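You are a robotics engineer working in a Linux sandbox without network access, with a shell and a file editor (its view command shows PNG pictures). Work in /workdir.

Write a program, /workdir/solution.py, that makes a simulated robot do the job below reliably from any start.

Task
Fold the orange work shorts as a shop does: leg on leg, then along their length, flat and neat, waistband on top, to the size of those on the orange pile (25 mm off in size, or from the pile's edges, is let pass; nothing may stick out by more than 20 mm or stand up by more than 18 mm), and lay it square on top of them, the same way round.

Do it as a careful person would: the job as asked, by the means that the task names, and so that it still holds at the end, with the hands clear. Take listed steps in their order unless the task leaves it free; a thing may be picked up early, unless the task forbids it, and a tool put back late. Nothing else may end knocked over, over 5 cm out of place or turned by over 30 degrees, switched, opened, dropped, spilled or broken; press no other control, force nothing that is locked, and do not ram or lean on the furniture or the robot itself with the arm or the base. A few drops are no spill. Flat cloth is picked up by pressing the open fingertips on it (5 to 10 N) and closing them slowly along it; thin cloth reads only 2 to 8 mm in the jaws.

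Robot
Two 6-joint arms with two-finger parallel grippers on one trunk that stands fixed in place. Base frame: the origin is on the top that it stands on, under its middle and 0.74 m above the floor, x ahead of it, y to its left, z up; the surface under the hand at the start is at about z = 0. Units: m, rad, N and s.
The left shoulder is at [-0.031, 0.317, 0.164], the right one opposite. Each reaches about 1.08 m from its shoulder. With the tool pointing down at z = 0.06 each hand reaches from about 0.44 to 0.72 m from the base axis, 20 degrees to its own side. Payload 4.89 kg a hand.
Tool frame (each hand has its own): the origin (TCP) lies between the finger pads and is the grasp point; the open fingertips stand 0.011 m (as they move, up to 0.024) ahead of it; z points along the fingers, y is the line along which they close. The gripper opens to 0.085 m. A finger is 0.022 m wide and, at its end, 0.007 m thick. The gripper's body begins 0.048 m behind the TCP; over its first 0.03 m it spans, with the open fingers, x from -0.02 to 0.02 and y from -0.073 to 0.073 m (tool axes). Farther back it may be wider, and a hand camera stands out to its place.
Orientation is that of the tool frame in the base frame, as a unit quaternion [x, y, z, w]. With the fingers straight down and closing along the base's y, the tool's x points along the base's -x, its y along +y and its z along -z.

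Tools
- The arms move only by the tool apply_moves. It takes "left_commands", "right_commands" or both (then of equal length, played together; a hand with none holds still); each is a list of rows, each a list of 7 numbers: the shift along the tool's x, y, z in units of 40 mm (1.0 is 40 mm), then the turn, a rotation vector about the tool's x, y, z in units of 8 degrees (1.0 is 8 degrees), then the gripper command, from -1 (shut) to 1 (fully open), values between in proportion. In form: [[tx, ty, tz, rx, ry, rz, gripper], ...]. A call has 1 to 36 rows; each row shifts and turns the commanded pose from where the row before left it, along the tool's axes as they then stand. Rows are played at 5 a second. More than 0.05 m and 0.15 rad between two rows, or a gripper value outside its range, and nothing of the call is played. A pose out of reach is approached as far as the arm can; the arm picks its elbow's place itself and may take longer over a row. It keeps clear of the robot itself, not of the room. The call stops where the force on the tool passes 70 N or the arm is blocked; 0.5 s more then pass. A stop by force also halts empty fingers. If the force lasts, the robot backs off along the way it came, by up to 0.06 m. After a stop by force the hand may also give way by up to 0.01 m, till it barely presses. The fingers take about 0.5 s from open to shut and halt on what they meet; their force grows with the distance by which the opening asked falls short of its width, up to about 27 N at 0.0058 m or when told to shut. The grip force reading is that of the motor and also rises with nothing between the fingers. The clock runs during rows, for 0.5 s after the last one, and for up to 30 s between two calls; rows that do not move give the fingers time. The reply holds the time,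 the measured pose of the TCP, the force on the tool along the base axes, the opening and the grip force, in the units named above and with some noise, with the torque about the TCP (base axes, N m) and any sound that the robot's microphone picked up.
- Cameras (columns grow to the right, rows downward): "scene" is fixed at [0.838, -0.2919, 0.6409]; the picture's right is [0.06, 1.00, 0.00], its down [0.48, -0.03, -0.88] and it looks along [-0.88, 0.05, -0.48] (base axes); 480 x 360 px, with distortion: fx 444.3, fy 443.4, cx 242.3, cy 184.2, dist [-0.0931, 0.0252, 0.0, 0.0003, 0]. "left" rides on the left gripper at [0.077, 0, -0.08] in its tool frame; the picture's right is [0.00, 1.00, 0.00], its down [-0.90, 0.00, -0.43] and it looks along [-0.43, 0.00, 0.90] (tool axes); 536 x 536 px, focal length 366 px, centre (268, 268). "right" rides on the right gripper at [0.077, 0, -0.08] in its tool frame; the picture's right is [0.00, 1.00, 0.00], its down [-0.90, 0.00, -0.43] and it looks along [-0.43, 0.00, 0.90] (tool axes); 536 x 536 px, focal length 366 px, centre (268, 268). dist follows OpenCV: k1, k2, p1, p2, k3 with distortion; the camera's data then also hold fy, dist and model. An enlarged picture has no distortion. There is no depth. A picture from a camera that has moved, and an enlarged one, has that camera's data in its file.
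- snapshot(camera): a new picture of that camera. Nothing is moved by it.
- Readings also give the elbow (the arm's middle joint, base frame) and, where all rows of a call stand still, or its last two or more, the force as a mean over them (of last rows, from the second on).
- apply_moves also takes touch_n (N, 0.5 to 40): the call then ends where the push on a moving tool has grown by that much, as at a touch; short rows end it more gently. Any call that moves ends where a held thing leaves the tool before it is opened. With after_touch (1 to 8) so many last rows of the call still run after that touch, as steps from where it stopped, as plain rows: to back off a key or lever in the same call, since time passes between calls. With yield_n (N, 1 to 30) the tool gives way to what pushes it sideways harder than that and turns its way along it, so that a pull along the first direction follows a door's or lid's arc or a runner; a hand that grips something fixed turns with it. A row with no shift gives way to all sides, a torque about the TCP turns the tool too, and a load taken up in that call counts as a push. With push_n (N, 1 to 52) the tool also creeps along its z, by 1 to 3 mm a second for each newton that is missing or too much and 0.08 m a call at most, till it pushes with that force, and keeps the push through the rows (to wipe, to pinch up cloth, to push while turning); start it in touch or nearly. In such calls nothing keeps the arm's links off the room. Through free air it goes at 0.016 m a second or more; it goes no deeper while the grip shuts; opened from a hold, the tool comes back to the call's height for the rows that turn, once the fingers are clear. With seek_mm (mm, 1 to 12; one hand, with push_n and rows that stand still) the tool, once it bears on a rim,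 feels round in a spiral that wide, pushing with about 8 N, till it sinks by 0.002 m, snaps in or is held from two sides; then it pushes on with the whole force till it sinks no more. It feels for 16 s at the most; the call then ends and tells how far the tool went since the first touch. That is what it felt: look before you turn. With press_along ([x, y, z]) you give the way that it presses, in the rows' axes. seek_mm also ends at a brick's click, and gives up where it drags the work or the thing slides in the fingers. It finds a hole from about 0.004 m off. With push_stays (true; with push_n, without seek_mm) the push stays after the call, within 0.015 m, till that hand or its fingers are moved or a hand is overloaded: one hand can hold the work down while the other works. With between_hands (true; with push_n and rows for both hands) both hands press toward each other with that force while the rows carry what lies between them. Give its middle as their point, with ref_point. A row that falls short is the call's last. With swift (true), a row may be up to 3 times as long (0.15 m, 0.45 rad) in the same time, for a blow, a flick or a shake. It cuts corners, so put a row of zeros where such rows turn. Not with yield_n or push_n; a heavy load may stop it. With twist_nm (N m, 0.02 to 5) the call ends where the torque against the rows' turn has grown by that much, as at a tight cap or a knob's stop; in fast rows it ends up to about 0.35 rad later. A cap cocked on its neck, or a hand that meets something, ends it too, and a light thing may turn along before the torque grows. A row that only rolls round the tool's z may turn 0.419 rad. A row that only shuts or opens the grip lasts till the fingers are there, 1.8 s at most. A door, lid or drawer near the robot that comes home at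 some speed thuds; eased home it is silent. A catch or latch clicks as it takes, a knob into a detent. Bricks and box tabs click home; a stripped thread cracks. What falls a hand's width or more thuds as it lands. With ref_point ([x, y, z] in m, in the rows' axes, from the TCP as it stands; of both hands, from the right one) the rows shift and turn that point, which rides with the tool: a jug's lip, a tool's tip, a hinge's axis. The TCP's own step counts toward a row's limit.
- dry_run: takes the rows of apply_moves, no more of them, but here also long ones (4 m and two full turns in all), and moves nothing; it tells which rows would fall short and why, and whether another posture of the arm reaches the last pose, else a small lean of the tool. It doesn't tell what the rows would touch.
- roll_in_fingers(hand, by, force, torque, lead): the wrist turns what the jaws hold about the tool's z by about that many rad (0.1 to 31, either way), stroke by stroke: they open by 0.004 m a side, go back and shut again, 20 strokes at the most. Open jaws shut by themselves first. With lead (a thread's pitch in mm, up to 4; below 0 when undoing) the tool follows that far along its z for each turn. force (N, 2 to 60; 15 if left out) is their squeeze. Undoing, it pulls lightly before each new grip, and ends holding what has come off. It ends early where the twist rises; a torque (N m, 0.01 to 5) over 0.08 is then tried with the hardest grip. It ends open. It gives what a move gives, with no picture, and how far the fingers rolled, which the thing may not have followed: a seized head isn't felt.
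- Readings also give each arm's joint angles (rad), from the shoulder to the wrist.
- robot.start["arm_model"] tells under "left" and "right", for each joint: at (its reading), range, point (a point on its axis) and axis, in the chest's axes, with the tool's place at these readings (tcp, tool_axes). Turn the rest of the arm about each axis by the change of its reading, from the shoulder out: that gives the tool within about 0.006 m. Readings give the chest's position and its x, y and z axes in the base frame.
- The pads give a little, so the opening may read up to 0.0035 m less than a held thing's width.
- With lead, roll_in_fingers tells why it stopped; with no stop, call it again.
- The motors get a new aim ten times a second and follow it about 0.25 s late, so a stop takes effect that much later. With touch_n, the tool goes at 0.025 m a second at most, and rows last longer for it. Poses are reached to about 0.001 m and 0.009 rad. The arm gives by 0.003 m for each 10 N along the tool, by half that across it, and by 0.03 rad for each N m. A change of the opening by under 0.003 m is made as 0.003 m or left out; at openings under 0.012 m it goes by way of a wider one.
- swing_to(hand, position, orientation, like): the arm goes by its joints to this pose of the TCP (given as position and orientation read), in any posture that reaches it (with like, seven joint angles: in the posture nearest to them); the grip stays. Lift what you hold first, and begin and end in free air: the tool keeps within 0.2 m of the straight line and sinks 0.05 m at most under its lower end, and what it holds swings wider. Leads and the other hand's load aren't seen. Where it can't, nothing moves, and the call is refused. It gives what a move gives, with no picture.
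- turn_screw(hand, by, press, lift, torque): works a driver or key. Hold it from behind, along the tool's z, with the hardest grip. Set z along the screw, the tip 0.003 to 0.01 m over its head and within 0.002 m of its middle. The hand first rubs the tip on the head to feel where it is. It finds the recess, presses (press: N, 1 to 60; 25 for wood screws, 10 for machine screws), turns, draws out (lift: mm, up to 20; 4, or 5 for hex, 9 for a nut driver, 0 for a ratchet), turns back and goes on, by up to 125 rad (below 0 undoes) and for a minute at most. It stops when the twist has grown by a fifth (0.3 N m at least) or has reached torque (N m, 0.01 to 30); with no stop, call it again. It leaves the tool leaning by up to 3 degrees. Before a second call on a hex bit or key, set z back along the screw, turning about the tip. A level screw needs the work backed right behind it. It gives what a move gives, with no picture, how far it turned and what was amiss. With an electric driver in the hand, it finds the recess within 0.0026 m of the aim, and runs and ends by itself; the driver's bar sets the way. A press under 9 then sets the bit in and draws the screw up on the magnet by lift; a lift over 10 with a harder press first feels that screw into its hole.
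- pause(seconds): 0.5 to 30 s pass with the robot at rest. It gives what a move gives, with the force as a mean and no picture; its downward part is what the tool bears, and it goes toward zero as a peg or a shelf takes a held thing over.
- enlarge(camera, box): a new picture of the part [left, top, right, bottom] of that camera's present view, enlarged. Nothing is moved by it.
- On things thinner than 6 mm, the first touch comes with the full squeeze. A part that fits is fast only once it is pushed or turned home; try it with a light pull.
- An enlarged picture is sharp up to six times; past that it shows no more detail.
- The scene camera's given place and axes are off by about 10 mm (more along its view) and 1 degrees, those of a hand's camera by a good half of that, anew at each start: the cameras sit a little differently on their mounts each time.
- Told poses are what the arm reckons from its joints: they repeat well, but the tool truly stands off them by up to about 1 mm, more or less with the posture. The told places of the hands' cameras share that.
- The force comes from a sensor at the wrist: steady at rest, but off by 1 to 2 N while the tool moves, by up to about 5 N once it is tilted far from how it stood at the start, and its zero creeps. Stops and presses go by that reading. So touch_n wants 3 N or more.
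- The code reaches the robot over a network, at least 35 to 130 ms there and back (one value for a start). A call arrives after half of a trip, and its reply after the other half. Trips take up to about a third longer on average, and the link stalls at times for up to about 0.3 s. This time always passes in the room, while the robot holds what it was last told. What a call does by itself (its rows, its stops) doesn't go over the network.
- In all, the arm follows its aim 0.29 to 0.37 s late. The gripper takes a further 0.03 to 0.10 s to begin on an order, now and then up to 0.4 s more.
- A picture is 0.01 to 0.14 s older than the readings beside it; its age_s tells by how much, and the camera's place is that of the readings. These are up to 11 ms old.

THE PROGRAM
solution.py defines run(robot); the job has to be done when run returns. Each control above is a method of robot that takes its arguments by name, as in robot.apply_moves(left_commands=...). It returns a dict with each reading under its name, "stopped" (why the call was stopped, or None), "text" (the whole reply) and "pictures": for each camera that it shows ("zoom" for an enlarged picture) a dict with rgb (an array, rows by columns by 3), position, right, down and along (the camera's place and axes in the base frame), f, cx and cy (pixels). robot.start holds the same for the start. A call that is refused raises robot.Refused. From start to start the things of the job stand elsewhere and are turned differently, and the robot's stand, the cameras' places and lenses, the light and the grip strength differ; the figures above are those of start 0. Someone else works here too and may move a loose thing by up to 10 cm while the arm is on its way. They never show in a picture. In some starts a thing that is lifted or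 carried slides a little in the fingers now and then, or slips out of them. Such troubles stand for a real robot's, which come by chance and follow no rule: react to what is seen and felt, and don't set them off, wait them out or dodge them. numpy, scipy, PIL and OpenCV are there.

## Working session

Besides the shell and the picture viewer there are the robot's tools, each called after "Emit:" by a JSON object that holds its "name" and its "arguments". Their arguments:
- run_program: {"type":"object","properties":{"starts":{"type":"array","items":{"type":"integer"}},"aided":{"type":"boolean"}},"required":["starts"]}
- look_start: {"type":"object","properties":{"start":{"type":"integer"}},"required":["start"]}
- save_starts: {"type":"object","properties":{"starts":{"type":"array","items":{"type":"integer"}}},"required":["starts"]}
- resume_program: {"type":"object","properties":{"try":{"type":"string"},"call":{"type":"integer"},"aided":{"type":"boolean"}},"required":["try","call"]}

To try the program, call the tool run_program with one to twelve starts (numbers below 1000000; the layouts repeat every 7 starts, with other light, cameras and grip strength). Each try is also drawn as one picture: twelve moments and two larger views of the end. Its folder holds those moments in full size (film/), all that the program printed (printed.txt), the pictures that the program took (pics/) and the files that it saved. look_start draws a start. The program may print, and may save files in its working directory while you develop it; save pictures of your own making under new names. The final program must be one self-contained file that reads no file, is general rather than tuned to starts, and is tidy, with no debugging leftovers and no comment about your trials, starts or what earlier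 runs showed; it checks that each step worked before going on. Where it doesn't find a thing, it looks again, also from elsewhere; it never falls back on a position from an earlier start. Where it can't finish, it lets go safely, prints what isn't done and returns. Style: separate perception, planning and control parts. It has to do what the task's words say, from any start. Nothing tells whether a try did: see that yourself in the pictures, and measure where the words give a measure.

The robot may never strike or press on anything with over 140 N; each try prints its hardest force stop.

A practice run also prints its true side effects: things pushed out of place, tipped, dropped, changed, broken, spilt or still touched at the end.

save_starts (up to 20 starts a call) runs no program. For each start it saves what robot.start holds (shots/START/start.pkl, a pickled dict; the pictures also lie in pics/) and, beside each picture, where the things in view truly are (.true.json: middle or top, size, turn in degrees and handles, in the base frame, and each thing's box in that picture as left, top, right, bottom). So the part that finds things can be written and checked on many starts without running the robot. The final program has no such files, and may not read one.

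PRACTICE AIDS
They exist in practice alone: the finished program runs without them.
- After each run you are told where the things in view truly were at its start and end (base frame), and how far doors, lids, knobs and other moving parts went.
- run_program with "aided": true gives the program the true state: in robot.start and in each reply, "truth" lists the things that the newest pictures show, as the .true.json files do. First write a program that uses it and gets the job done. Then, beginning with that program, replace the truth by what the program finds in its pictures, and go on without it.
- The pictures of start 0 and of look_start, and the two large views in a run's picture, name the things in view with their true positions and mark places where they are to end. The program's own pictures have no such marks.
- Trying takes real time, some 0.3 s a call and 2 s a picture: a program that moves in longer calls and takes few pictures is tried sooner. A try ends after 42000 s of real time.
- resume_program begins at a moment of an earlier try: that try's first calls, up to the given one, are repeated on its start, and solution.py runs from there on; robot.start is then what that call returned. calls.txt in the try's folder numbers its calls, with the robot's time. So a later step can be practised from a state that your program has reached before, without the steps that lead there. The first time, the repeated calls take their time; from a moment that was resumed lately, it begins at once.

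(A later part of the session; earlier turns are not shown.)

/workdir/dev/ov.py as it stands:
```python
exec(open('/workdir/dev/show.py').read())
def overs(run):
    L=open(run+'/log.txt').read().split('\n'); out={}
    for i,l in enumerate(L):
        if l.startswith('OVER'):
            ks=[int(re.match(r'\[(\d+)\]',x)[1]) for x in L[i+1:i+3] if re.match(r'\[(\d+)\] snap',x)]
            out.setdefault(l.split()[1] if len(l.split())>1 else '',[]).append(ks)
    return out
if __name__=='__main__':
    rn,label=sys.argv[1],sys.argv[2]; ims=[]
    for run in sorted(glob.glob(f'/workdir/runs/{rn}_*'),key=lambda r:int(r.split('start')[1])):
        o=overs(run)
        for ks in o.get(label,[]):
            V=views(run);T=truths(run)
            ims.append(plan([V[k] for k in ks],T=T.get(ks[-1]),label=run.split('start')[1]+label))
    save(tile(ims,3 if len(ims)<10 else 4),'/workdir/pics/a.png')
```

```bash
cd /workdir; for k in 99 101 103; do echo ==== $k; cut -c1-230 runs/018_start$k/log.txt | grep -v '^\[.*snap' | head -70; done
```

```text
==== 99
[1] t=1.3 (3 rows 1.3s, real 4) | l [ 0.386 -0.047  0.421] F[0.2, 0.3, -0.5] g85.2 | r [ 0.653 -0.282  0.421] F[0.0, -0.2, -0.3] g85.2  
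[2] t=3.5 (7 rows 2.2s, real 7) | l [0.35  0.2   0.301] F[-0.2, -0.2, 0.3] g85.2 | r [ 0.25  -0.621  0.482] F[0.3, -0.4, -0.3] g85.2  
[5] t=5.8 (7 rows 2.3s, real 7) | l [0.331 0.221 0.251] F[0.0, 0.2, 0.6] g85.2 | r [ 0.358 -0.299  0.271] F[0.1, -0.6, 0.0] g85.2  
[8] t=8.1 (7 rows 2.3s, real 7) | l [0.329 0.22  0.501] F[0.1, 0.6, -0.1] g85.2 | r [ 0.33  -0.22   0.501] F[0.1, -0.1, -0.5] g85.2  
WAIST None None
GRASP right [ 0.174 -0.154] 0.05
[11] t=10.6 (3 rows 2.5s, real 8) | l [0.36  0.35  0.421] F[-0.2, -0.4, 0.7] g85.2 | r [ 0.33  -0.22   0.501] F[0.2, -0.3, -0.6] g85.2  
[12] t=14.9 (15 rows 4.3s, real 152) | l [0.36  0.35  0.421] F[0.1, 0.0, 0.4] g85.2 | r [ 0.173 -0.152  0.03 ] F[0.2, 0.8, 7.5] g12.3  
[13] t=19.4 (19 rows 4.5s, real 197) | l [ 0.358 -0.001  0.36 ] F[0.0, 1.1, -0.1] g85.2 | r [ 0.411 -0.559  0.22 ] F[0.1, 0.2, -1.3] g4.5  
TIP [ 0.429 -0.155] from [ 0.41 -0.56  0.2 ] L 0.51 H1 0.008 H0 0.183
[15] t=21.7 (7 rows 2.3s, real 108) | l [ 0.358 -0.     0.36 ] F[-0.2, 1.1, 0.0] g85.2 | r [ 0.43 -0.46  0.35] F[0.1, 0.2, -0.4] g85.2  
[16] t=25.3 (14 rows 3.6s, real 87) | l [ 0.429 -0.177  0.028] F[0.5, 0.5, 7.4] g3.3 | r [ 0.43  -0.46   0.351] F[-0.2, 0.0, -0.3] g85.2  
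[17] t=30.2 (21 rows 4.9s, real 121) | l [0.399 0.719 0.26 ] F[-0.4, -0.1, -0.8] g2.7 | r [0.359 0.    0.361] F[0.2, -0.4, -0.1] g85.2  
TIP [0.369 0.173] from [0.4   0.72  0.236] L 0.67 W3 0.005 H0 0.082
[19] t=32.8 (9 rows 2.6s, real 78) | l [0.43  0.459 0.35 ] F[0.7, 0.4, -0.1] g85.2 | r [ 0.359 -0.     0.361] F[0.2, -0.4, 0.0] g85.2  
[20] t=36.5 (14 rows 3.7s, real 117) | l [0.43 0.46 0.35] F[0.2, 0.2, -0.1] g85.2 | r [0.374 0.196 0.028] F[2.0, 0.8, 7.7] g3.9  
[21] t=41.5 (21 rows 5.0s, real 141) | l [ 0.359 -0.     0.361] F[0.0, 1.4, 0.0] g85.2 | r [ 0.397 -0.72   0.256] F[0.4, 0.1, -0.7] g3.6  
TIP [ 0.356 -0.197] from [ 0.4   -0.72   0.236] L 0.64 H1 0.026 H0 0.265
[23] t=44.1 (9 rows 2.6s, real 88) | l [0.359 0.    0.361] F[-0.3, 1.1, 0.0] g85.2 | r [ 0.43  -0.46   0.352] F[-0.2, -0.4, -0.4] g85.2  
[24] t=48.4 (14 rows 4.3s, real 134) | l [ 0.363 -0.219  0.027] F[0.6, -0.2, 7.5] g3.6 | r [ 0.43  -0.461  0.352] F[-0.2, -0.7, -0.3] g85.2  
[25] t=53.3 (21 rows 4.9s, real 136) | l [0.404 0.718 0.262] F[0.3, -0.2, 0.0] g3.6 | r [0.361 0.001 0.362] F[0.5, -0.7, -0.5] g85.2  
TIP [0.322 0.221] from [0.4   0.72  0.236] L 0.62 W3 0.009 H0 0.103
[27] t=57.5 (14 rows 4.2s, real 132) | l [0.404 0.718 0.262] F[0.0, -0.2, -0.2] g3.6 | r [0.333 0.242 0.029] F[2.2, -1.1, 8.0] g7.5  
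[28] t=60.2 (10 rows 2.7s, real 79) | l [0.488 0.269 0.544] F[-0.3, -0.3, -1.4] g3.6 | r [ 0.492 -0.268  0.54 ] F[0.3, 0.2, -2.2] g5.1  
[29] t=62.6 (3 rows 2.4s, real 68) | l [0.491 0.303 0.543] F[-0.1, -1.9, -0.9] g3.6 | r [ 0.49  -0.304  0.545] F[0.5, 1.9, -1.6] g5.1 stopped in row 3 (right hand): the force on the tool changed by as muc 
SPAN 0.607
[30] t=66.3 (15 rows 3.7s, real 97) | l [0.17  0.2   0.261] F[0.0, 0.5, 0.1] g85.2 | r [ 0.169 -0.201  0.261] F[0.1, -0.1, -0.7] g85.2  
[31] t=68.2 (5 rows 1.9s, real 8) | l [0.35  0.151 0.461] F[0.0, 0.2, -0.1] g85.2 | r [ 0.352 -0.15   0.46 ] F[0.4, -0.3, -0.3] g85.2  
OVER HH
WAIST None None
GRASP right [0.34  0.008] 0.121
[34] t=70.0 (3 rows 1.8s, real 5) | l [0.359 0.35  0.421] F[-0.1, -0.2, 0.3] g85.2 | r [ 0.351 -0.15   0.46 ] F[0.3, -0.2, -0.4] g85.2  
[35] t=73.9 (15 rows 3.9s, real 81) | l [0.36  0.35  0.421] F[-0.2, 0.4, 0.1] g85.2 | r [0.339 0.007 0.027] F[-3.0, 0.8, 12.4] g8.4  
[36] t=78.2 (18 rows 4.3s, real 119) | l [ 0.36 -0.    0.36] F[-0.1, 0.5, 0.4] g85.2 | r [ 0.409 -0.561  0.221] F[0.4, 0.1, -1.0] g3.9  
TIP [ 0.348 -0.197] from [ 0.41 -0.56  0.2 ] L 0.47 W2 0.01 H1 0.067
[38] t=80.4 (7 rows 2.2s, real 60) | l [ 0.36  -0.001  0.36 ] F[-0.3, 0.9, 0.5] g85.2 | r [ 0.43  -0.46   0.351] F[-0.2, 0.1, -0.4] g85.2  
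[39] t=83.9 (14 rows 3.5s, real 95) | l [ 0.36  -0.217  0.027] F[-0.9, 1.5, 9.9] g4.8 | r [ 0.43  -0.46   0.351] F[-0.3, 0.3, -0.5] g85.2  
[40] t=88.8 (21 rows 4.9s, real 204) | l [0.397 0.72  0.259] F[-0.4, -0.5, -0.5] g4.8 | r [ 0.359 -0.001  0.361] F[0.3, -0.2, -0.2] g85.2  
TIP [0.376 0.219] from [0.4   0.72  0.236] L 0.62 H0 0.037 H1 0.249
[42] t=91.7 (9 rows 2.9s, real 129) | l [0.428 0.46  0.351] F[0.1, 0.6, -0.7] g85.2 | r [ 0.359 -0.001  0.361] F[0.3, -0.2, -0.3] g85.2  
[43] t=95.2 (14 rows 3.5s, real 60) | l [0.428 0.46  0.351] F[0.0, 0.1, -0.4] g85.2 | r [0.373 0.241 0.024] F[1.1, -0.4, 0.3] g0.0  
[44] t=98.1 (11 rows 2.9s, real 11) | l [0.428 0.46  0.351] F[-0.2, 0.4, -0.3] g85.2 | r [0.373 0.241 0.024] F[-0.9, -1.9, 7.7] g0.0  
[45] t=101.6 (11 rows 3.5s, real 13) | l [0.428 0.46  0.351] F[-0.2, 0.0, -0.4] g85.2 | r [0.373 0.241 0.024] F[-3.0, -1.9, 14.6] g0.0  
SAY Taking the job up again: the fingers found no cloth
[46] t=103.4 (2 rows 1.8s, real 7) | l [0.43  0.461 0.351] F[-0.7, 0.4, -0.2] g85.2 | r [0.374 0.241 0.02 ] F[-1.7, -3.7, 20.5] g50.4  
[47] t=104.6 (6 rows 1.2s, real 4) | l [0.43  0.459 0.367] F[-0.3, 0.2, -0.4] g85.2 | r [0.373 0.24  0.162] F[0.4, -0.1, -0.5] g50.4 stopped in row 3 (right hand): the held thing left the tool; the comma 
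[48] t=106.7 (7 rows 2.1s, real 7) | l [0.349 0.15  0.461] F[0.1, 1.0, 0.1] g85.2 | r [ 0.349 -0.15   0.461] F[0.3, 0.5, -0.3] g85.2  
OVER after
[51] t=107.9 (2 rows 1.2s, real 4) | l [0.35  0.15  0.421] F[0.0, 0.9, 0.2] g85.2 | r [ 0.35  -0.149  0.421] F[0.4, -0.2, 0.0] g85.2  
[52] t=110.8 (11 rows 2.9s, real 10) | l [0.35  0.2   0.301] F[-0.4, 0.4, 0.2] g85.2 | r [ 0.249 -0.621  0.48 ] F[0.6, 0.7, -0.3] g85.2  
[55] t=113.2 (7 rows 2.4s, real 7) | l [0.33  0.22  0.251] F[0.1, 0.1, 0.3] g85.2 | r [ 0.36  -0.299  0.27 ] F[0.4, 0.2, -0.9] g85.2  
[58] t=115.4 (7 rows 2.2s, real 7) | l [0.329 0.22  0.501] F[0.4, 0.4, -0.3] g85.2 | r [ 0.33  -0.221  0.5  ] F[0.8, -0.3, -0.8] g85.2  
[61] t=117.4 (2 rows 2.0s, real 6) | l [0.331 0.22  0.501] F[0.5, 0.1, 0.3] g85.2 | r [ 0.331 -0.221  0.502] F[0.4, -0.1, -0.8] g85.2  
[62] t=118.5 (2 rows 1.1s, real 4) | l [0.33  0.22  0.501] F[0.4, 0.2, -0.1] g85.2 | r [ 0.329 -0.219  0.5  ] F[0.6, 0.2, -0.7] g85.2  
SAY Not done: the shorts are not folded on the pile, because the shorts are nowhere on the bench.
OVER end
END {'name': 'orange work shorts', 'centre': [0.395, 0.56, -0.718], 'corners': [[0.551, 0.506, -0.718], [0.414, 0.78, -0.725], [0.189, 0.552, -0.738], [0.266, 0.452, -0.713]], 'top_z': -0.651, 'own_corners': [[0.396, 0.779, -0.715
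==== 101
[1] t=1.3 (3 rows 1.3s, real 4) | l [ 0.474 -0.016  0.421] F[0.0, 0.3, 0.1] g85.2 | r [ 0.537 -0.599  0.421] F[0.3, 0.4, 0.1] g85.2  
[2] t=3.5 (7 rows 2.2s, real 7) | l [0.35  0.2   0.301] F[0.2, -0.1, 0.4] g85.2 | r [ 0.25 -0.62  0.48] F[0.0, 0.1, 0.4] g85.2  
[5] t=5.8 (7 rows 2.3s, real 7) | l [0.331 0.22  0.251] F[0.2, 0.1, 0.9] g85.2 | r [ 0.359 -0.3    0.272] F[0.0, 0.5, 0.6] g85.2  
[8] t=8.3 (7 rows 2.5s, real 8) | l [0.33  0.221 0.5  ] F[0.1, -0.4, 0.1] g85.2 | r [ 0.331 -0.221  0.501] F[0.1, 0.2, -0.1] g85.2  
WAIST None None
GRASP right [ 0.174 -0.156] 0.051
[11] t=11.3 (3 rows 3.0s, real 9) | l [0.359 0.35  0.422] F[-0.2, 0.1, 0.4] g85.2 | r [ 0.331 -0.22   0.501] F[0.4, 0.4, 0.2] g85.2  
[12] t=15.1 (15 rows 3.8s, real 136) | l [0.359 0.35  0.422] F[-0.5, 0.1, 0.4] g85.2 | r [ 0.174 -0.155  0.029] F[-2.8, -0.6, 8.5] g19.6  
[13] t=19.7 (19 rows 4.6s, real 215) | l [ 0.359 -0.     0.361] F[-0.3, 0.3, 0.1] g85.2 | r [ 0.409 -0.561  0.221] F[0.3, 0.7, -1.1] g7.5  
TIP [ 0.423 -0.147] from [ 0.41 -0.56  0.2 ] L 0.51 H1 0.006 H0 0.207
[15] t=22.1 (7 rows 2.4s, real 113) | l [ 0.359 -0.     0.361] F[-0.3, 0.4, 0.0] g85.2 | r [ 0.43  -0.459  0.35 ] F[-0.1, 0.4, 0.3] g85.2  
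[16] t=25.7 (14 rows 3.6s, real 64) | l [ 0.423 -0.17   0.026] F[0.6, 1.6, 7.6] g4.8 | r [ 0.43  -0.459  0.35 ] F[0.2, 0.4, 0.1] g85.2  
[17] t=30.6 (21 rows 4.9s, real 119) | l [0.402 0.72  0.261] F[0.1, -0.6, -0.2] g3.6 | r [ 0.359 -0.     0.36 ] F[0.2, 0.1, 0.2] g85.2  
TIP [0.279 0.137] from [0.4   0.72  0.236] L 0.71 H0 0.007 W3 0.142
[19] t=34.4 (14 rows 3.8s, real 88) | l [0.401 0.72  0.261] F[0.1, -0.5, -0.1] g3.6 | r [0.29  0.158 0.026] F[0.3, -0.8, 6.4] g6.8  
[20] t=37.8 (9 rows 3.4s, real 88) | l [0.491 0.27  0.543] F[-0.3, -0.1, -1.4] g3.6 | r [ 0.492 -0.269  0.541] F[0.3, 1.0, -1.0] g2.3  
[21] t=40.4 (3 rows 2.6s, real 57) | l [0.49  0.315 0.544] F[-0.2, -1.3, -0.6] g3.6 | r [ 0.489 -0.315  0.544] F[0.8, 1.6, -1.1] g2.3  
SPAN 0.63
[22] t=45.0 (15 rows 4.6s, real 102) | l [0.17  0.199 0.261] F[-0.3, 0.5, 0.3] g85.2 | r [ 0.17  -0.199  0.261] F[0.3, 0.4, 0.4] g85.2  
[23] t=46.9 (5 rows 1.9s, real 7) | l [0.351 0.151 0.461] F[-0.8, 0.3, 0.2] g85.2 | r [ 0.35  -0.15   0.461] F[0.1, 0.4, 0.6] g85.2  
OVER HH
FLAT [ 0.037 -0.157] 36.6 inf lack [ 0.001  0.204  0.     0.24   0.001  0.243  0.002  0.008  0.005 -0.032  0.126  0.106] crotch 0.223 top 0.058 Wz [0.002 0.011]
WAIST [0.491 0.003] 182.5 0.287221700299063
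[26] t=51.1 (15 rows 4.2s, real 82) | l [0.461 0.091 0.029] F[0.5, -6.1, 12.3] g6.4 | r [ 0.471 -0.147  0.028] F[-0.7, 8.9, 7.7] g8.1  
[27] t=53.4 (8 rows 2.3s, real 71) | l [0.452 0.103 0.548] F[0.0, 0.0, -1.5] g4.4 | r [ 0.453 -0.104  0.549] F[-0.1, 0.3, -0.9] g6.0  
[28] t=55.1 (5 rows 1.7s, real 44) | l [0.45  0.117 0.554] F[0.3, 0.2, -1.4] g4.4 | r [ 0.449 -0.118  0.555] F[0.3, 1.4, -1.0] g5.2 stopped in row 2 (left hand): the force on the tool changed by as much 
SPAN 0.235
[29] t=57.7 (9 rows 2.6s, real 57) | l [0.45  0.117 0.554] F[-0.4, -0.7, -1.7] g4.4 | r [ 0.45  -0.117  0.554] F[-0.1, 1.0, -0.9] g4.4  
[30] t=63.2 (24 rows 5.5s, real 180) | l [0.138 0.097 0.041] F[2.4, -21.9, 3.2] g4.4 | r [ 0.135 -0.109  0.042] F[-1.2, 21.9, 1.2] g3.2  
[31] t=70.3 (8 rows 7.1s, real 221) | l [0.124 0.113 0.088] F[-0.1, 0.3, 0.4] g40.4 | r [ 0.125 -0.123  0.088] F[0.0, 0.6, 0.0] g40.4  
[32] t=72.7 (8 rows 2.4s, real 33) | l [0.321 0.148 0.461] F[-0.6, 0.4, -0.1] g85.2 | r [ 0.321 -0.149  0.46 ] F[-0.3, 0.6, 0.4] g85.2  
OVER flat
FLAT [0.091 0.125] -9.1 inf lack [-0.005  0.147  0.003  0.195  0.003  0.182 -0.004  0.181 -0.001  0.199 -0.002  0.223] crotch 0.25 top 0.053 Wz [0.01  0.039]
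WAIST None None
GRASP right [0.412 0.088] 0.142
[35] t=74.6 (3 rows 1.9s, real 5) | l [0.359 0.35  0.421] F[-0.1, -0.2, -0.1] g85.2 | r [ 0.321 -0.149  0.46 ] F[0.3, 0.4, 0.4] g85.2  
[36] t=79.3 (16 rows 4.7s, real 120) | l [0.359 0.349 0.421] F[0.8, -0.1, 0.1] g85.2 | r [0.413 0.088 0.031] F[0.3, 1.2, 16.8] g16.0  
[37] t=83.9 (19 rows 4.6s, real 158) | l [ 0.361 -0.     0.36 ] F[0.1, 0.7, -0.2] g85.2 | r [ 0.409 -0.561  0.22 ] F[0.4, 1.1, -0.8] g9.6  
TIP [ 0.387 -0.315] from [ 0.41 -0.56  0.2 ] L 0.35 H0 0.068 W3 0.106
[39] t=88.0 (16 rows 4.1s, real 208) | l [ 0.36  -0.     0.361] F[0.0, 0.9, 0.4] g85.2 | r [ 0.41  -0.409  0.176] F[0.0, 1.3, -0.7] g9.6  
TIP [ 0.449 -0.072] from [ 0.41  -0.409  0.152] L 0.42 H0 0.005 W3 0.164
[41] t=93.2 (21 rows 5.2s, real 277) | l [0.36  0.    0.361] F[-0.4, 0.6, 0.2] g85.2 | r [ 0.4   -0.721  0.259] F[0.0, 0.6, -0.9] g9.6  
[43] t=94.9 (4 rows 1.7s, real 68) | l [ 0.36  -0.12   0.431] F[0.2, 0.5, 0.4] g85.2 | r [ 0.4   -0.721  0.259] F[0.2, 1.1, -0.6] g9.6  
SAY Taking the job up again: the end of the trailed shorts is out of sight
[45] t=97.2 (7 rows 2.3s, real 102) | l [0.357 0.349 0.421] F[0.1, -0.3, 0.0] g85.2 | r [ 0.401 -0.721  0.259] F[0.1, 0.9, -1.1] g9.6  
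[46] t=99.7 (9 rows 2.5s, real 141) | l [0.358 0.35  0.421] F[-0.1, 0.3, 0.2] g85.2 | r [ 0.402 -0.3    0.154] F[-0.1, -0.1, -0.6] g9.6  
[47] t=100.8 (2 rows 1.1s, real 52) | l [0.36  0.35  0.421] F[0.1, 0.1, -0.1] g85.2 | r [ 0.4   -0.301  0.151] F[0.4, 0.5, 0.5] g49.7  
[48] t=102.6 (5 rows 1.8s, real 30) | l [0.36  0.35  0.421] F[-0.1, 0.3, 0.4] g85.2 | r [ 0.399 -0.299  0.401] F[0.5, 0.6, 0.2] g49.7  
[49] t=104.1 (4 rows 1.5s, real 7) | l [0.349 0.149 0.46 ] F[-0.2, 0.8, 0.2] g85.2 | r [ 0.351 -0.15   0.46 ] F[0.5, 0.6, 0.5] g85.2  
OVER after
WAIST None None
GRASP right [ 0.404 -0.23 ] 0.051
[52] t=106.0 (3 rows 1.9s, real 5) | l [0.36  0.35  0.421] F[0.0, 0.3, 0.4] g85.2 | r [ 0.351 -0.149  0.46 ] F[0.2, 0.5, 0.5] g85.2  
[53] t=109.7 (15 rows 3.7s, real 61) | l [0.36  0.35  0.421] F[-0.3, -0.1, 0.3] g85.2 | r [ 0.405 -0.231  0.028] F[0.3, 0.8, 2.1] g18.5  
[54] t=114.4 (19 rows 4.7s, real 150) | l [ 0.36  -0.     0.361] F[0.0, 1.1, 0.5] g85.2 | r [ 0.409 -0.56   0.222] F[0.2, 0.8, -0.8] g8.5  
TIP [ 0.439 -0.431] from [ 0.41 -0.56  0.2 ] L 0.23 H0 0.01 W2 0.037
[56] t=118.3 (15 rows 3.9s, real 132) | l [0.36  0.001 0.361] F[-0.2, 0.7, 0.2] g85.2 | r [ 0.411 -0.37   0.164] F[-0.1, 0.8, -0.4] g8.5  
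TIP [ 0.421 -0.081] from [ 0.41 -0.37  0.14] L 0.36 H0 0.005 W2 0.118
[58] t=123.4 (21 rows 5.1s, real 175) | l [ 0.36  -0.001  0.362] F[0.2, 0.5, 0.3] g85.2 | r [ 0.401 -0.72   0.259] F[0.3, 0.6, -1.0] g8.5  
[60] t=125.1 (4 rows 1.7s, real 49) | l [ 0.36  -0.12   0.431] F[-0.2, 0.6, 0.3] g85.2 | r [ 0.401 -0.721  0.259] F[0.3, 0.9, -0.7] g8.5  
SAY Taking the job up again: the end of the trailed shorts is out of sight
[62] t=127.5 (7 rows 2.4s, real 65) | l [0.362 0.35  0.421] F[0.0, -0.2, 0.0] g85.2 | r [ 0.401 -0.72   0.26 ] F[0.2, 0.9, -0.7] g8.5  
[63] t=130.0 (9 rows 2.5s, real 81) | l [0.361 0.35  0.421] F[0.4, 0.0, 0.3] g85.2 | r [ 0.399 -0.3    0.154] F[-0.1, 0.0, -0.7] g8.5  
[64] t=131.8 (2 rows 1.8s, real 49) | l [0.361 0.351 0.421] F[0.3, 0.2, 0.0] g85.2 | r [ 0.401 -0.3    0.15 ] F[0.1, 0.9, 0.5] g50.1  
[65] t=133.5 (5 rows 1.7s, real 16) | l [0.36  0.35  0.421] F[0.3, 0.1, 0.0] g85.2 | r [ 0.399 -0.301  0.402] F[0.2, 0.6, 0.1] g50.1  
[66] t=135.0 (4 rows 1.5s, real 6) | l [0.349 0.15  0.46 ] F[-0.1, 0.8, 0.3] g85.2 | r [ 0.35  -0.15   0.461] F[-0.1, 0.7, 0.7] g85.2  
OVER after
WAIST None None
GRASP right [ 0.408 -0.276] 0.034
[69] t=137.0 (3 rows 2.0s, real 7) | l [0.359 0.35  0.42 ] F[0.5, 0.1, 0.6] g85.2 | r [ 0.35 -0.15  0.46] F[0.4, 0.8, 0.6] g85.2  
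==== 103
[1] t=1.4 (3 rows 1.4s, real 5) | l [ 0.389 -0.004  0.422] F[0.1, -0.4, -0.2] g85.0 | r [ 0.41  -0.476  0.421] F[-0.3, 0.8, 0.5] g85.0  
[2] t=3.6 (7 rows 2.2s, real 8) | l [0.349 0.2   0.3  ] F[0.0, 0.2, 0.1] g85.0 | r [ 0.25  -0.62   0.481] F[0.1, 0.6, 0.1] g85.0  
[5] t=6.1 (7 rows 2.5s, real 7) | l [0.33  0.22  0.252] F[-0.1, 0.1, 0.0] g85.0 | r [ 0.361 -0.301  0.269] F[0.1, -0.4, 0.0] g85.0  
[8] t=8.6 (7 rows 2.5s, real 7) | l [0.329 0.221 0.501] F[0.4, 0.1, -0.2] g85.0 | r [ 0.329 -0.221  0.501] F[-0.3, 0.1, 0.0] g85.0  
WAIST None None
GRASP right [ 0.174 -0.154] 0.05
[11] t=11.1 (3 rows 2.5s, real 6) | l [0.36  0.35  0.421] F[0.5, 0.7, 0.0] g85.0 | r [ 0.329 -0.221  0.501] F[-0.5, 0.0, 0.0] g85.0  
[12] t=14.9 (15 rows 3.8s, real 120) | l [0.36  0.349 0.421] F[-0.1, 0.3, -0.1] g85.0 | r [ 0.174 -0.153  0.029] F[-1.7, -0.1, 8.8] g16.4  
[13] t=19.6 (19 rows 4.7s, real 225) | l [ 0.36  -0.     0.361] F[-0.6, 0.0, 0.1] g85.0 | r [ 0.408 -0.561  0.221] F[-1.0, 0.4, 0.1] g6.2  
TIP [ 0.428 -0.157] from [ 0.41 -0.56  0.2 ] L 0.50 H1 0.005 H0 0.191
[15] t=21.9 (7 rows 2.3s, real 120) | l [ 0.36  -0.     0.361] F[-0.6, 0.3, 0.1] g85.0 | r [ 0.43  -0.459  0.351] F[-0.3, 0.3, 0.5] g84.6  
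[16] t=25.5 (14 rows 3.6s, real 66) | l [ 0.429 -0.178  0.026] F[0.7, 0.6, 7.8] g3.1 | r [ 0.43  -0.459  0.351] F[0.2, 0.0, 0.4] g84.6  
[17] t=30.5 (21 rows 5.0s, real 108) | l [0.403 0.72  0.26 ] F[-0.5, -0.6, -0.6] g3.1 | r [ 0.359 -0.     0.362] F[-0.9, -0.6, -0.4] g84.6  
TIP [0.232 0.147] from [0.4   0.72  0.236] L 0.71 H0 0.011 W3 0.131
[19] t=35.0 (14 rows 4.5s, real 98) | l [0.403 0.72  0.26 ] F[-0.6, -0.5, -0.7] g3.1 | r [0.242 0.168 0.026] F[-0.7, -0.7, 5.6] g3.1  
[20] t=38.8 (10 rows 3.8s, real 97) | l [0.491 0.27  0.542] F[0.0, -0.6, -1.1] g3.1 | r [ 0.492 -0.269  0.541] F[-0.4, 0.5, -1.1] g3.1  
[21] t=41.4 (3 rows 2.6s, real 63) | l [0.49  0.315 0.543] F[-0.2, -1.7, -1.4] g3.1 | r [ 0.491 -0.316  0.543] F[-0.1, 1.0, -1.6] g3.1  
SPAN 0.63
[22] t=46.2 (15 rows 4.8s, real 121) | l [0.169 0.2   0.262] F[-0.5, 0.0, 0.1] g84.6 | r [ 0.17  -0.203  0.26 ] F[-1.3, -0.5, 0.5] g85.0  
[23] t=48.0 (5 rows 1.8s, real 8) | l [0.35 0.15 0.46] F[-0.2, 0.8, -0.3] g84.6 | r [ 0.351 -0.15   0.461] F[-1.0, 0.3, -0.1] g85.0  
OVER HH
FLAT [ 0.046 -0.139] 32.2 inf lack [ 0.003  0.205 -0.003  0.239  0.004  0.029  0.009 -0.087  0.017 -0.008  0.15   0.125] crotch 0.207 top 0.056 Wz [0.007 0.015]
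WAIST [ 0.498 -0.002] 181.0 0.287926303679888
[26] t=52.3 (15 rows 4.3s, real 82) | l [0.468 0.149 0.028] F[-1.1, -9.8, 9.9] g8.6 | r [ 0.475 -0.15   0.028] F[-1.2, 11.8, 10.2] g5.9  
[27] t=54.9 (8 rows 2.6s, real 74) | l [0.454 0.132 0.549] F[-0.2, -4.0, -1.1] g8.2 | r [ 0.453 -0.133  0.548] F[-0.9, 3.2, -1.4] g4.7  
[28] t=56.1 (3 rows 1.2s, real 33) | l [0.454 0.134 0.549] F[-0.4, -3.2, -1.0] g8.2 | r [ 0.453 -0.134  0.549] F[-0.6, 3.0, -1.0] g4.7 stopped in row 1 (right hand): the force on the tool changed by as muc 
SPAN 0.268
[29] t=58.7 (9 rows 2.6s, real 62) | l [0.454 0.133 0.55 ] F[-0.4, -3.1, -1.2] g8.2 | r [ 0.453 -0.133  0.549] F[-1.8, 3.5, -1.1] g4.7  
[30] t=63.6 (17 rows 4.9s, real 151) | l [0.135 0.123 0.04 ] F[0.3, -12.2, 0.4] g3.1 | r [ 0.135 -0.133  0.042] F[0.9, 11.2, 2.3] g5.1  
[31] t=66.2 (8 rows 2.6s, real 85) | l [0.125 0.126 0.089] F[-0.3, -0.4, 0.5] g39.8 | r [ 0.125 -0.137  0.089] F[-1.1, -0.2, -0.4] g39.8  
[32] t=68.6 (8 rows 2.4s, real 23) | l [0.32  0.148 0.462] F[-0.1, 0.7, 0.2] g85.0 | r [ 0.32  -0.148  0.46 ] F[-1.1, 0.1, -0.7] g84.6  
OVER flat
FLAT [ 0.107 -0.043] -1.6 0.125 lack [ 0.062  0.     0.107  0.003  0.118  0.002  0.116 -0.01   0.125 -0.     0.147  0.392] crotch 0.246 top 0.05 Wz [0.041 0.017]
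WAIST None None
GRASP right [0.412 0.088] 0.16
[35] t=70.5 (3 rows 1.9s, real 4) | l [0.36  0.349 0.421] F[-0.1, 0.0, 0.4] g85.0 | r [ 0.32  -0.148  0.46 ] F[-0.9, 0.1, -0.7] g84.6  
[36] t=75.2 (16 rows 4.7s, real 74) | l [0.36  0.35  0.421] F[-0.5, 0.0, 0.3] g85.0 | r [0.412 0.089 0.026] F[-1.7, -0.2, 5.2] g3.5  
[37] t=79.8 (19 rows 4.6s, real 134) | l [ 0.36  -0.     0.362] F[0.0, 0.5, 0.4] g85.0 | r [ 0.409 -0.56   0.224] F[-1.6, 0.4, -1.2] g3.5  
TIP [ 0.285 -0.321] from [ 0.41 -0.56  0.2 ] L 0.37 W3 0.008 W2 0.191
[39] t=84.0 (16 rows 4.2s, real 145) | l [ 0.36  -0.     0.361] F[-0.5, 0.8, -0.1] g85.0 | r [ 0.41  -0.43   0.182] F[-0.9, 1.2, -0.5] g3.5  
TIP [ 0.315 -0.083] from [ 0.41  -0.43   0.159] L 0.44 W3 0.006 H0 0.116
[41] t=89.2 (21 rows 5.2s, real 162) | l [0.36  0.    0.361] F[-0.1, 0.5, 0.2] g85.0 | r [ 0.4   -0.72   0.259] F[-1.1, 1.3, -0.4] g3.5  
TIP [ 0.298 -0.453] from [ 0.4   -0.72   0.236] L 0.40 W3 0.012 H0 0.18
SAY Taking the job up again: the end of the trailed shorts is out of reach
[43] t=91.4 (6 rows 2.2s, real 83) | l [0.359 0.349 0.422] F[-0.1, 0.7, 0.1] g85.0 | r [ 0.4   -0.72   0.259] F[-1.2, 1.4, -0.5] g3.5  
[44] t=94.0 (9 rows 2.6s, real 125) | l [0.359 0.35  0.422] F[-0.3, 0.0, 0.3] g85.0 | r [ 0.402 -0.3    0.154] F[-0.3, -1.2, -0.1] g3.5  
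[45] t=95.9 (2 rows 1.9s, real 73) | l [0.36  0.349 0.421] F[-0.3, -0.3, 0.4] g85.0 | r [ 0.401 -0.3    0.152] F[-0.7, -0.1, 0.4] g49.5  
[46] t=97.7 (5 rows 1.8s, real 7) | l [0.361 0.35  0.42 ] F[-0.2, -0.1, 0.6] g85.0 | r [ 0.399 -0.3    0.401] F[-1.6, 0.0, 0.7] g49.5  
[47] t=99.3 (4 rows 1.6s, real 5) | l [0.35  0.15  0.461] F[0.1, 0.4, 0.0] g85.0 | r [ 0.351 -0.15   0.461] F[-0.3, 0.1, -0.3] g85.0  
OVER after
WAIST None None
GRASP right [ 0.376 -0.258] 0.048
[50] t=101.3 (3 rows 2.0s, real 5) | l [0.359 0.35  0.42 ] F[0.1, 0.8, 0.2] g85.0 | r [ 0.351 -0.149  0.461] F[-0.1, -0.3, -0.5] g85.0  
[51] t=105.9 (15 rows 4.6s, real 160) | l [0.359 0.35  0.42 ] F[-0.1, 0.5, 0.4] g85.0 | r [ 0.375 -0.259  0.031] F[-1.2, -0.4, 12.4] g8.6  
[52] t=110.5 (19 rows 4.6s, real 180) | l [ 0.36 -0.    0.36] F[-0.4, 0.7, -0.1] g85.0 | r [ 0.41 -0.56  0.22] F[-1.3, 0.6, -1.1] g7.4  
TIP [ 0.422 -0.143] from [ 0.41 -0.56  0.2 ] L 0.52 H0 0.012 W3 0.186
[54] t=113.1 (7 rows 2.6s, real 86) | l [ 0.36 -0.    0.36] F[-0.6, 0.5, 0.0] g85.0 | r [ 0.43  -0.459  0.35 ] F[-0.2, 0.8, 0.0] g85.0  
[55] t=117.4 (14 rows 4.3s, real 119) | l [ 0.427 -0.165  0.027] F[-0.2, 1.0, 5.1] g4.3 | r [ 0.43  -0.459  0.35 ] F[-0.2, 0.8, -0.2] g85.0  
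[56] t=122.4 (21 rows 5.0s, real 113) | l [0.394 0.719 0.263] F[-0.4, -0.5, -0.9] g3.9 | r [0.359 0.001 0.361] F[-0.6, -0.1, 0.0] g85.0  
TIP [0.397 0.117] from [0.4   0.72  0.236] L 0.72 H1 0.01 W2 0.069
[58] t=126.9 (14 rows 4.5s, real 88) | l [0.394 0.718 0.263] F[-0.3, -0.5, -0.9] g3.9 | r [0.392 0.139 0.025] F[-0.8, -0.5, 3.5] g5.1  
[59] t=130.4 (9 rows 3.5s, real 87) | l [0.491 0.272 0.545] F[-0.4, -0.1, -0.8] g3.9 | r [ 0.487 -0.268  0.544] F[-0.7, 0.9, -0.8] g5.1  
[60] t=133.1 (3 rows 2.7s, real 61) | l [0.49  0.315 0.543] F[-0.8, -1.4, -0.8] g3.9 | r [ 0.489 -0.315  0.543] F[-0.5, 2.4, -0.9] g5.1  
SPAN 0.63
[61] t=137.9 (15 rows 4.8s, real 114) | l [0.17  0.2   0.261] F[-0.7, 0.5, 0.1] g85.0 | r [ 0.171 -0.2    0.26 ] F[-1.0, 0.4, 0.1] g85.0  
[62] t=139.7 (5 rows 1.8s, real 6) | l [0.349 0.149 0.462] F[-0.1, 0.7, 0.0] g85.0 | r [ 0.35  -0.15   0.461] F[-1.2, -0.2, 0.3] g85.0  
OVER HH
[65] t=141.2 (2 rows 1.5s, real 3) | l [0.349 0.15  0.461] F[0.1, 0.3, -0.3] g85.0 | r [ 0.349 -0.15   0.461] F[-0.7, 0.3, 1.3] g85.0  
[66] t=142.4 (2 rows 1.2s, real 3) | l [0.351 0.15  0.46 ] F[-0.6, 0.5, -0.2] g85.0 | r [ 0.35  -0.15   0.461] F[-1.3, 0.3, 0.8] g85.0  
SAY Not done: the shorts are not folded on the pile, because the shorts could not be laid flat in time.
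```

```bash
cd /workdir; python3 dev/ov.py 018 HH; ls runs/018_start99 runs/018_start99/film
```

```text
runs/018_start99:
calls.txt
errors.pkl
film
film.png
log.txt
pics
printed.txt
solution.py

runs/018_start99/film:
00_0s.png
01_15s.png
02_22s.png
03_37s.png
04_44s.png
05_60s.png
06_66s.png
07_80s.png
08_89s.png
09_102s.png
10_108s.png
11_119s.png
```

View /workdir/pics/a.png

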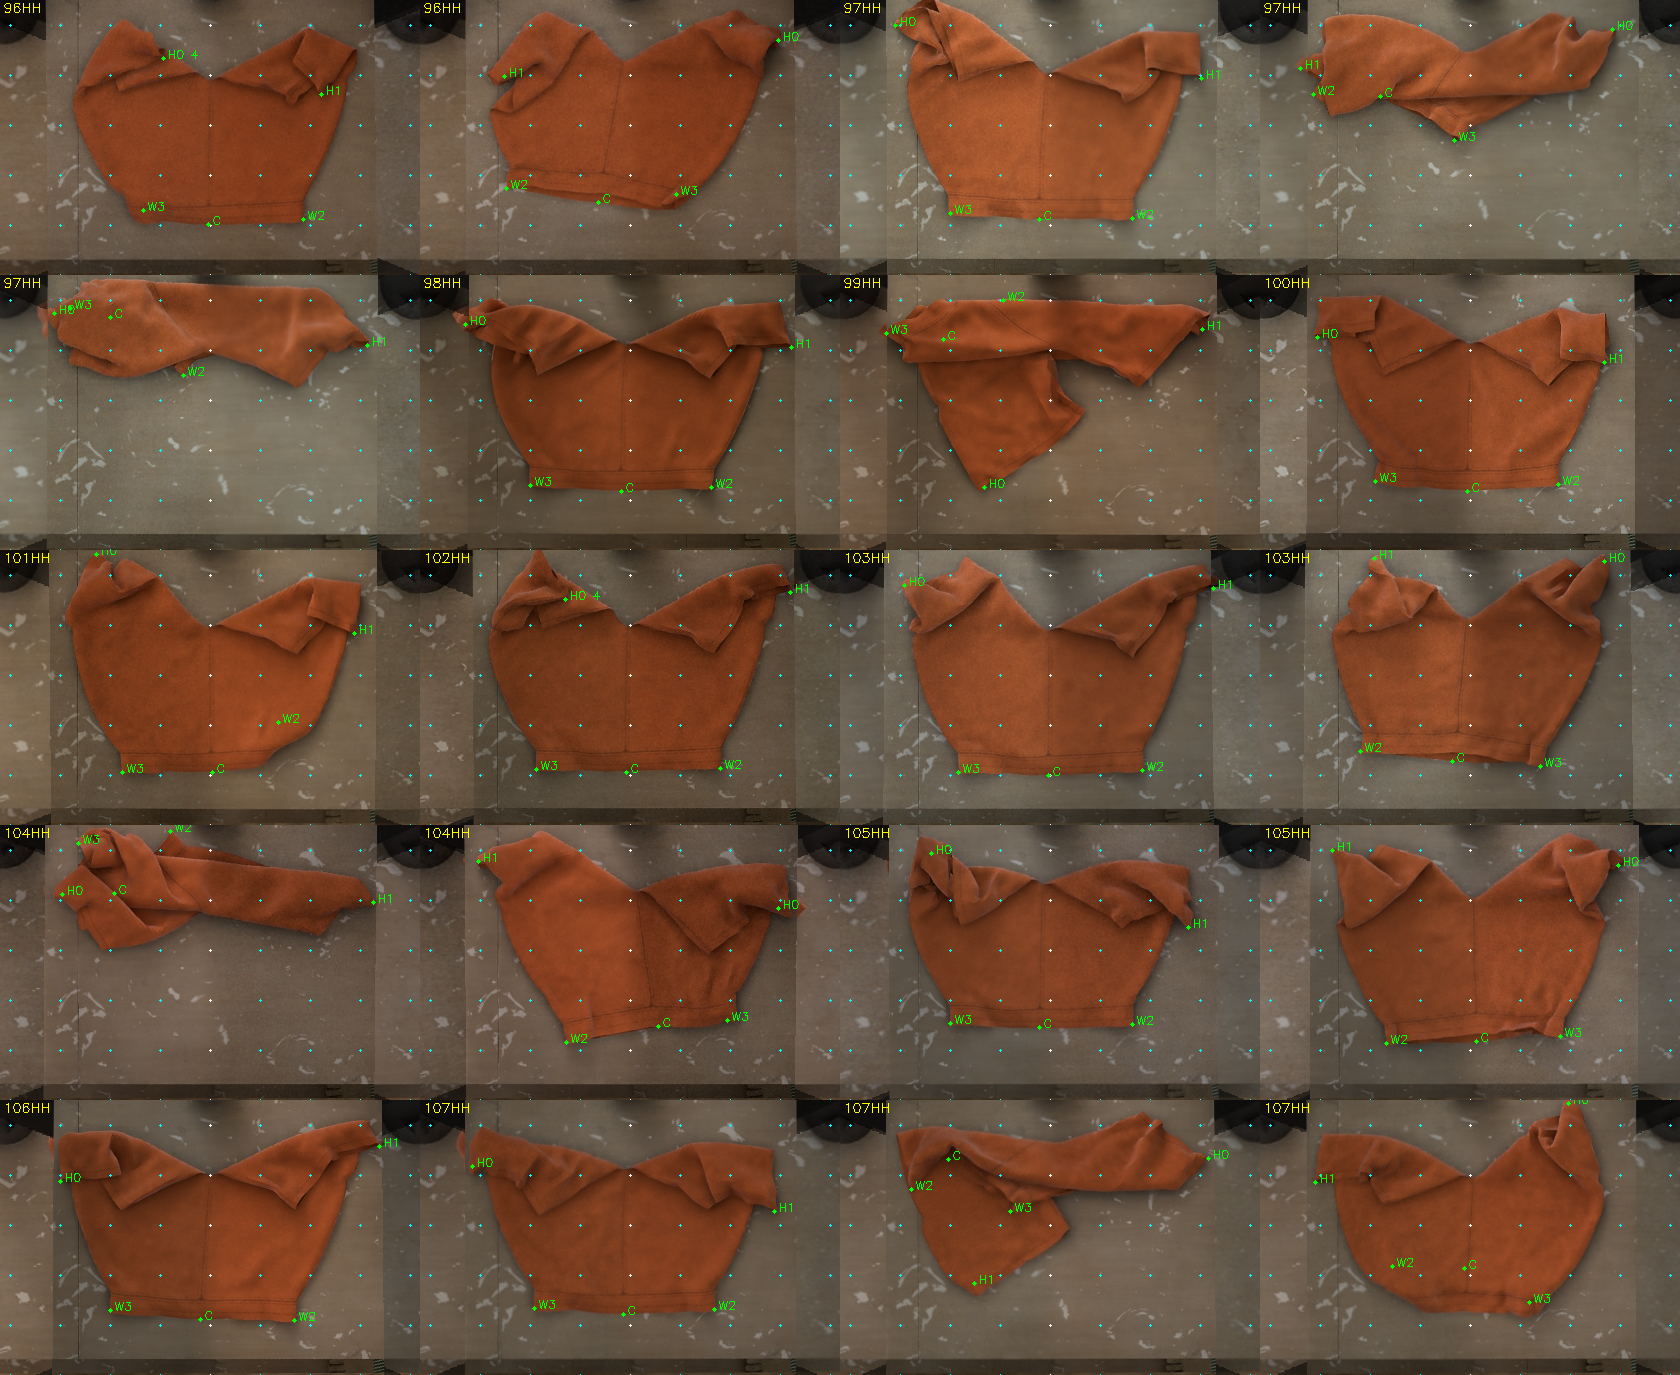

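View /workdir/runs/018_start99/film.png

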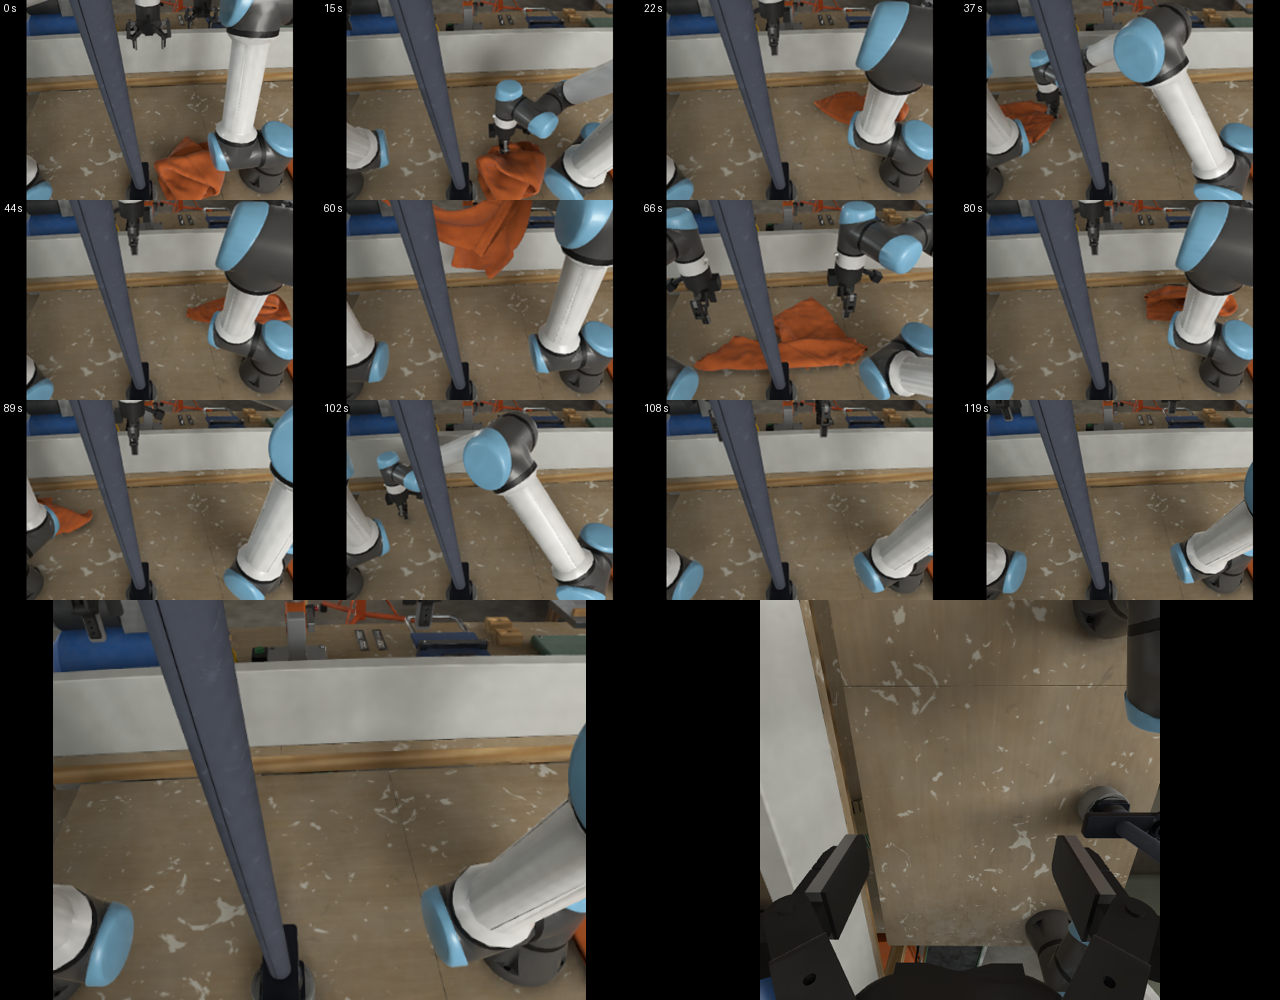

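```bash
cd /workdir; cat dev/ov.py dev/ovg.py dev/tips.py dev/raw.py dev/ww.py dev/ev.sh dev/near.py
```

```text
exec(open('/workdir/dev/show.py').read())
def overs(run):
    L=open(run+'/log.txt').read().split('\n'); out={}
    for i,l in enumerate(L):
        if l.startswith('OVER'):
            ks=[int(re.match(r'\[(\d+)\]',x)[1]) for x in L[i+1:i+3] if re.match(r'\[(\d+)\] snap',x)]
            out.setdefault(l.split()[1] if len(l.split())>1 else '',[]).append(ks)
    return out
if __name__=='__main__':
    rn,label=sys.argv[1],sys.argv[2]; ims=[]
    for run in sorted(glob.glob(f'/workdir/runs/{rn}_*'),key=lambda r:int(r.split('start')[1])):
        o=overs(run)
        for ks in o.get(label,[]):
            V=views(run);T=truths(run)
            ims.append(plan([V[k] for k in ks],T=T.get(ks[-1]),label=run.split('start')[1]+label))
    save(tile(ims,3 if len(ims)<10 else 4),'/workdir/pics/a.png')
exec(open('/workdir/dev/ov.py').read().split("if __name__")[0])
rn,label=sys.argv[1],sys.argv[2]; g=Grid(*eval(sys.argv[3])); ims=[]
for run in sorted(glob.glob(f'/workdir/runs/{rn}_*'),key=lambda r:int(r.split('start')[1])):
    if len(sys.argv)>4 and run.split('start')[1] not in sys.argv[4:]: continue
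    o=overs(run)
    for ks in o.get(label,[]):
        V=views(run);T=truths(run); vs=[V[k] for k in ks]; k=ks[-1]+1
        while k in V and V.cam(k)=='zoom': vs.append(V[k]); k+=1
        ims.append(plan(vs,g,float(os.environ.get('Z',0.005)),T=T.get(ks[-1]),label=run.split('start')[1]+label))
save(tile(ims,int(os.environ.get('C',4))),'/workdir/pics/a.png')
exec(open('/workdir/dev/ov.py').read().split("if __name__")[0])
rn=sys.argv[1]; ims=[]
for run in sorted(glob.glob(f'/workdir/runs/{rn}_*'),key=lambda r:int(r.split('start')[1])):
    s=run.split('start')[1]
    if len(sys.argv)>2 and s not in sys.argv[2:]: continue
    L=open(run+'/log.txt').read().split('\n'); V=views(run); T=truths(run); n=0
    for i,l in enumerate(L):
        if l.startswith('TIP'):
            n+=1
            if n<=int(os.environ.get('SKIP',0)): continue
            k=int(re.match(r'\[(\d+)\]',[x for x in L[:i] if x.startswith('[')][-1])[1]); tip=np.array(re.match(r'TIP \[(.*?)\]',l)[1].split(),float)
            y=(-0.3,0.08) if V.cam(k)=='left' else (-0.02,0.36); g=Grid(0.18,0.56,*y,0.0013)
            im=plan([V[k]],g,T=T.get(k),label=f'{s}:{k}'); cv2.circle(im,tuple(g.cells(tip).round().astype(int)),3,(0,0,255),-1); ims.append(im)
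save(tile(ims,int(os.environ.get('C',5))),'/workdir/pics/a.png')
exec(open('/workdir/dev/ov.py').read().split("if __name__")[0])
# usage: raw.py run start:call,call ... [cols] [size]
rn=sys.argv[1]; ims=[]; cols=int(os.environ.get('C',4)); S=int(os.environ.get('S',400))
for a in sys.argv[2:]:
    s,ks=a.split(':'); V=views(f'/workdir/runs/{rn}_start{s}')
    for k in ks.split(','):
        f=dict.__getitem__(V,int(k))[0]; im=cv2.imread(f)[...,::-1]; im=cv2.resize(np.ascontiguousarray(im),(S,S*im.shape[0]//im.shape[1]),interpolation=cv2.INTER_AREA)
        o=np.zeros((S,S,3),np.uint8); o[:im.shape[0]]=im; cv2.putText(o,f'{s}:{k}',(3,14),0,0.5,(255,255,0),1); ims.append(o)
save(tile(ims,cols),'/workdir/pics/a.png')
exec(open('/workdir/dev/ov.py').read().split("if __name__")[0])
for rn in sys.argv[1:]:
  for run in sorted(glob.glob(f'/workdir/runs/{rn}_*'),key=lambda r:int(r.split('start')[1])):
    L=open(run+'/log.txt').read().split('\n'); out=[]
    for i,l in enumerate(L):
        if l.startswith('OVER') and i+1<len(L):
            m=re.search(r'H (\[\[.*?\]\]) W (\[\[.*?\]\]) C (\[.*?\]) top (\S+)',L[i+1])
            if not m: continue
            H,W,C=map(lambda x:np.array(eval(x)),m.groups()[:3]); lab=(l.split()+[''])[1]
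            out.append(f"{lab}: WC {np.linalg.norm(W[0,:2]-C[:2])*1000:.0f},{np.linalg.norm(W[1,:2]-C[:2])*1000:.0f} z {W[0,2]*1000:.0f},{W[1,2]*1000:.0f},{C[2]*1000:.0f} top {float(m[4])*1000:.0f}")
    print(rn,run.split('start')[1],' | '.join(out))
#!/bin/sh
r=$1; pat=${2:-'GRASP|TIP|SPAN|WAIST|FLAT|STRIP|PACKET|PLACED|SAY|CRASH'}; shift; shift
for d in $(ls -d /workdir/runs/${r}_* | sort -t t -k3 -n); do s=${d##*start}; if [ -n "$1" ]; then case " $* " in *" $s "*) ;; *) continue;; esac; fi; echo "== $s"; grep -E "^($pat)" $d/log.txt | sed -E 's/  */ /g; s/\[ /[/g; s/([0-9]\.[0-9]{3})[0-9]+/\1/g; s/(^|[^0-9])0\./\1./g' | cut -c1-${W:-150}; done
exec(open('/workdir/dev/ov.py').read().split("if __name__")[0])
# usage: near.py run label corner_index [starts]: crops of raw/zoom pictures around a truth corner
rn,label,ci=sys.argv[1],sys.argv[2],int(sys.argv[3]); ims=[]; S=int(os.environ.get('S',300)); RAD=float(os.environ.get('RAD',0.06))
for run in sorted(glob.glob(f'/workdir/runs/{rn}_*'),key=lambda r:int(r.split('start')[1])):
    if len(sys.argv)>4 and run.split('start')[1] not in sys.argv[4:]: continue
    for ks in overs(run).get(label,[]):
        V=views(run);T=truths(run); vs=[V[k] for k in ks]; k=ks[-1]+1
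        while k in V and V.cam(k)=='zoom': vs.append(V[k]); k+=1
        t=T.get(ks[-1]); P=np.array(t)[ci] if not isinstance(t,dict) else None
        for base in vs[:len(ks)]:
            best=None
            for v in vs:
                if np.linalg.norm(v.origin-base.origin)>0.03: continue
                uv=v.pixels(P); h,w=v.rgb.shape[:2]
                m=min(uv[0],uv[1],w-uv[0],h-uv[1])
                if m>0 and (best is None or (min(m,60)*v.focal>best[0])): best=(min(m,60)*v.focal,v,uv)
            if best is None: continue
            _,v,uv=best; r=RAD*v.focal/((P-v.origin)@v.axes[:,2]); s=S/2/r
            im=cv2.warpAffine(np.ascontiguousarray(v.rgb),np.array([[s,0,S/2-s*uv[0]],[0,s,S/2-s*uv[1]]]),(S,S),flags=cv2.INTER_CUBIC)
            im=np.clip(im.astype(float)*200/max(np.percentile(im[...,0],98),1),0,255).astype(np.uint8)
            for i,q in enumerate(np.array(t)):
                p=(v.pixels(q)-uv)*s+S/2; cv2.circle(im,(int(p[0]),int(p[1])),2,(0,255,0),-1); cv2.putText(im,'HHWWC'[i]+str(i),(int(p[0])+3,int(p[1])),0,0.35,(0,255,0),1)
            cv2.putText(im,run.split('start')[1]+label,(3,14),0,0.5,(255,255,0),1); ims.append(im)
save(tile(ims,int(os.environ.get('C',4))),'/workdir/pics/a.png')
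```

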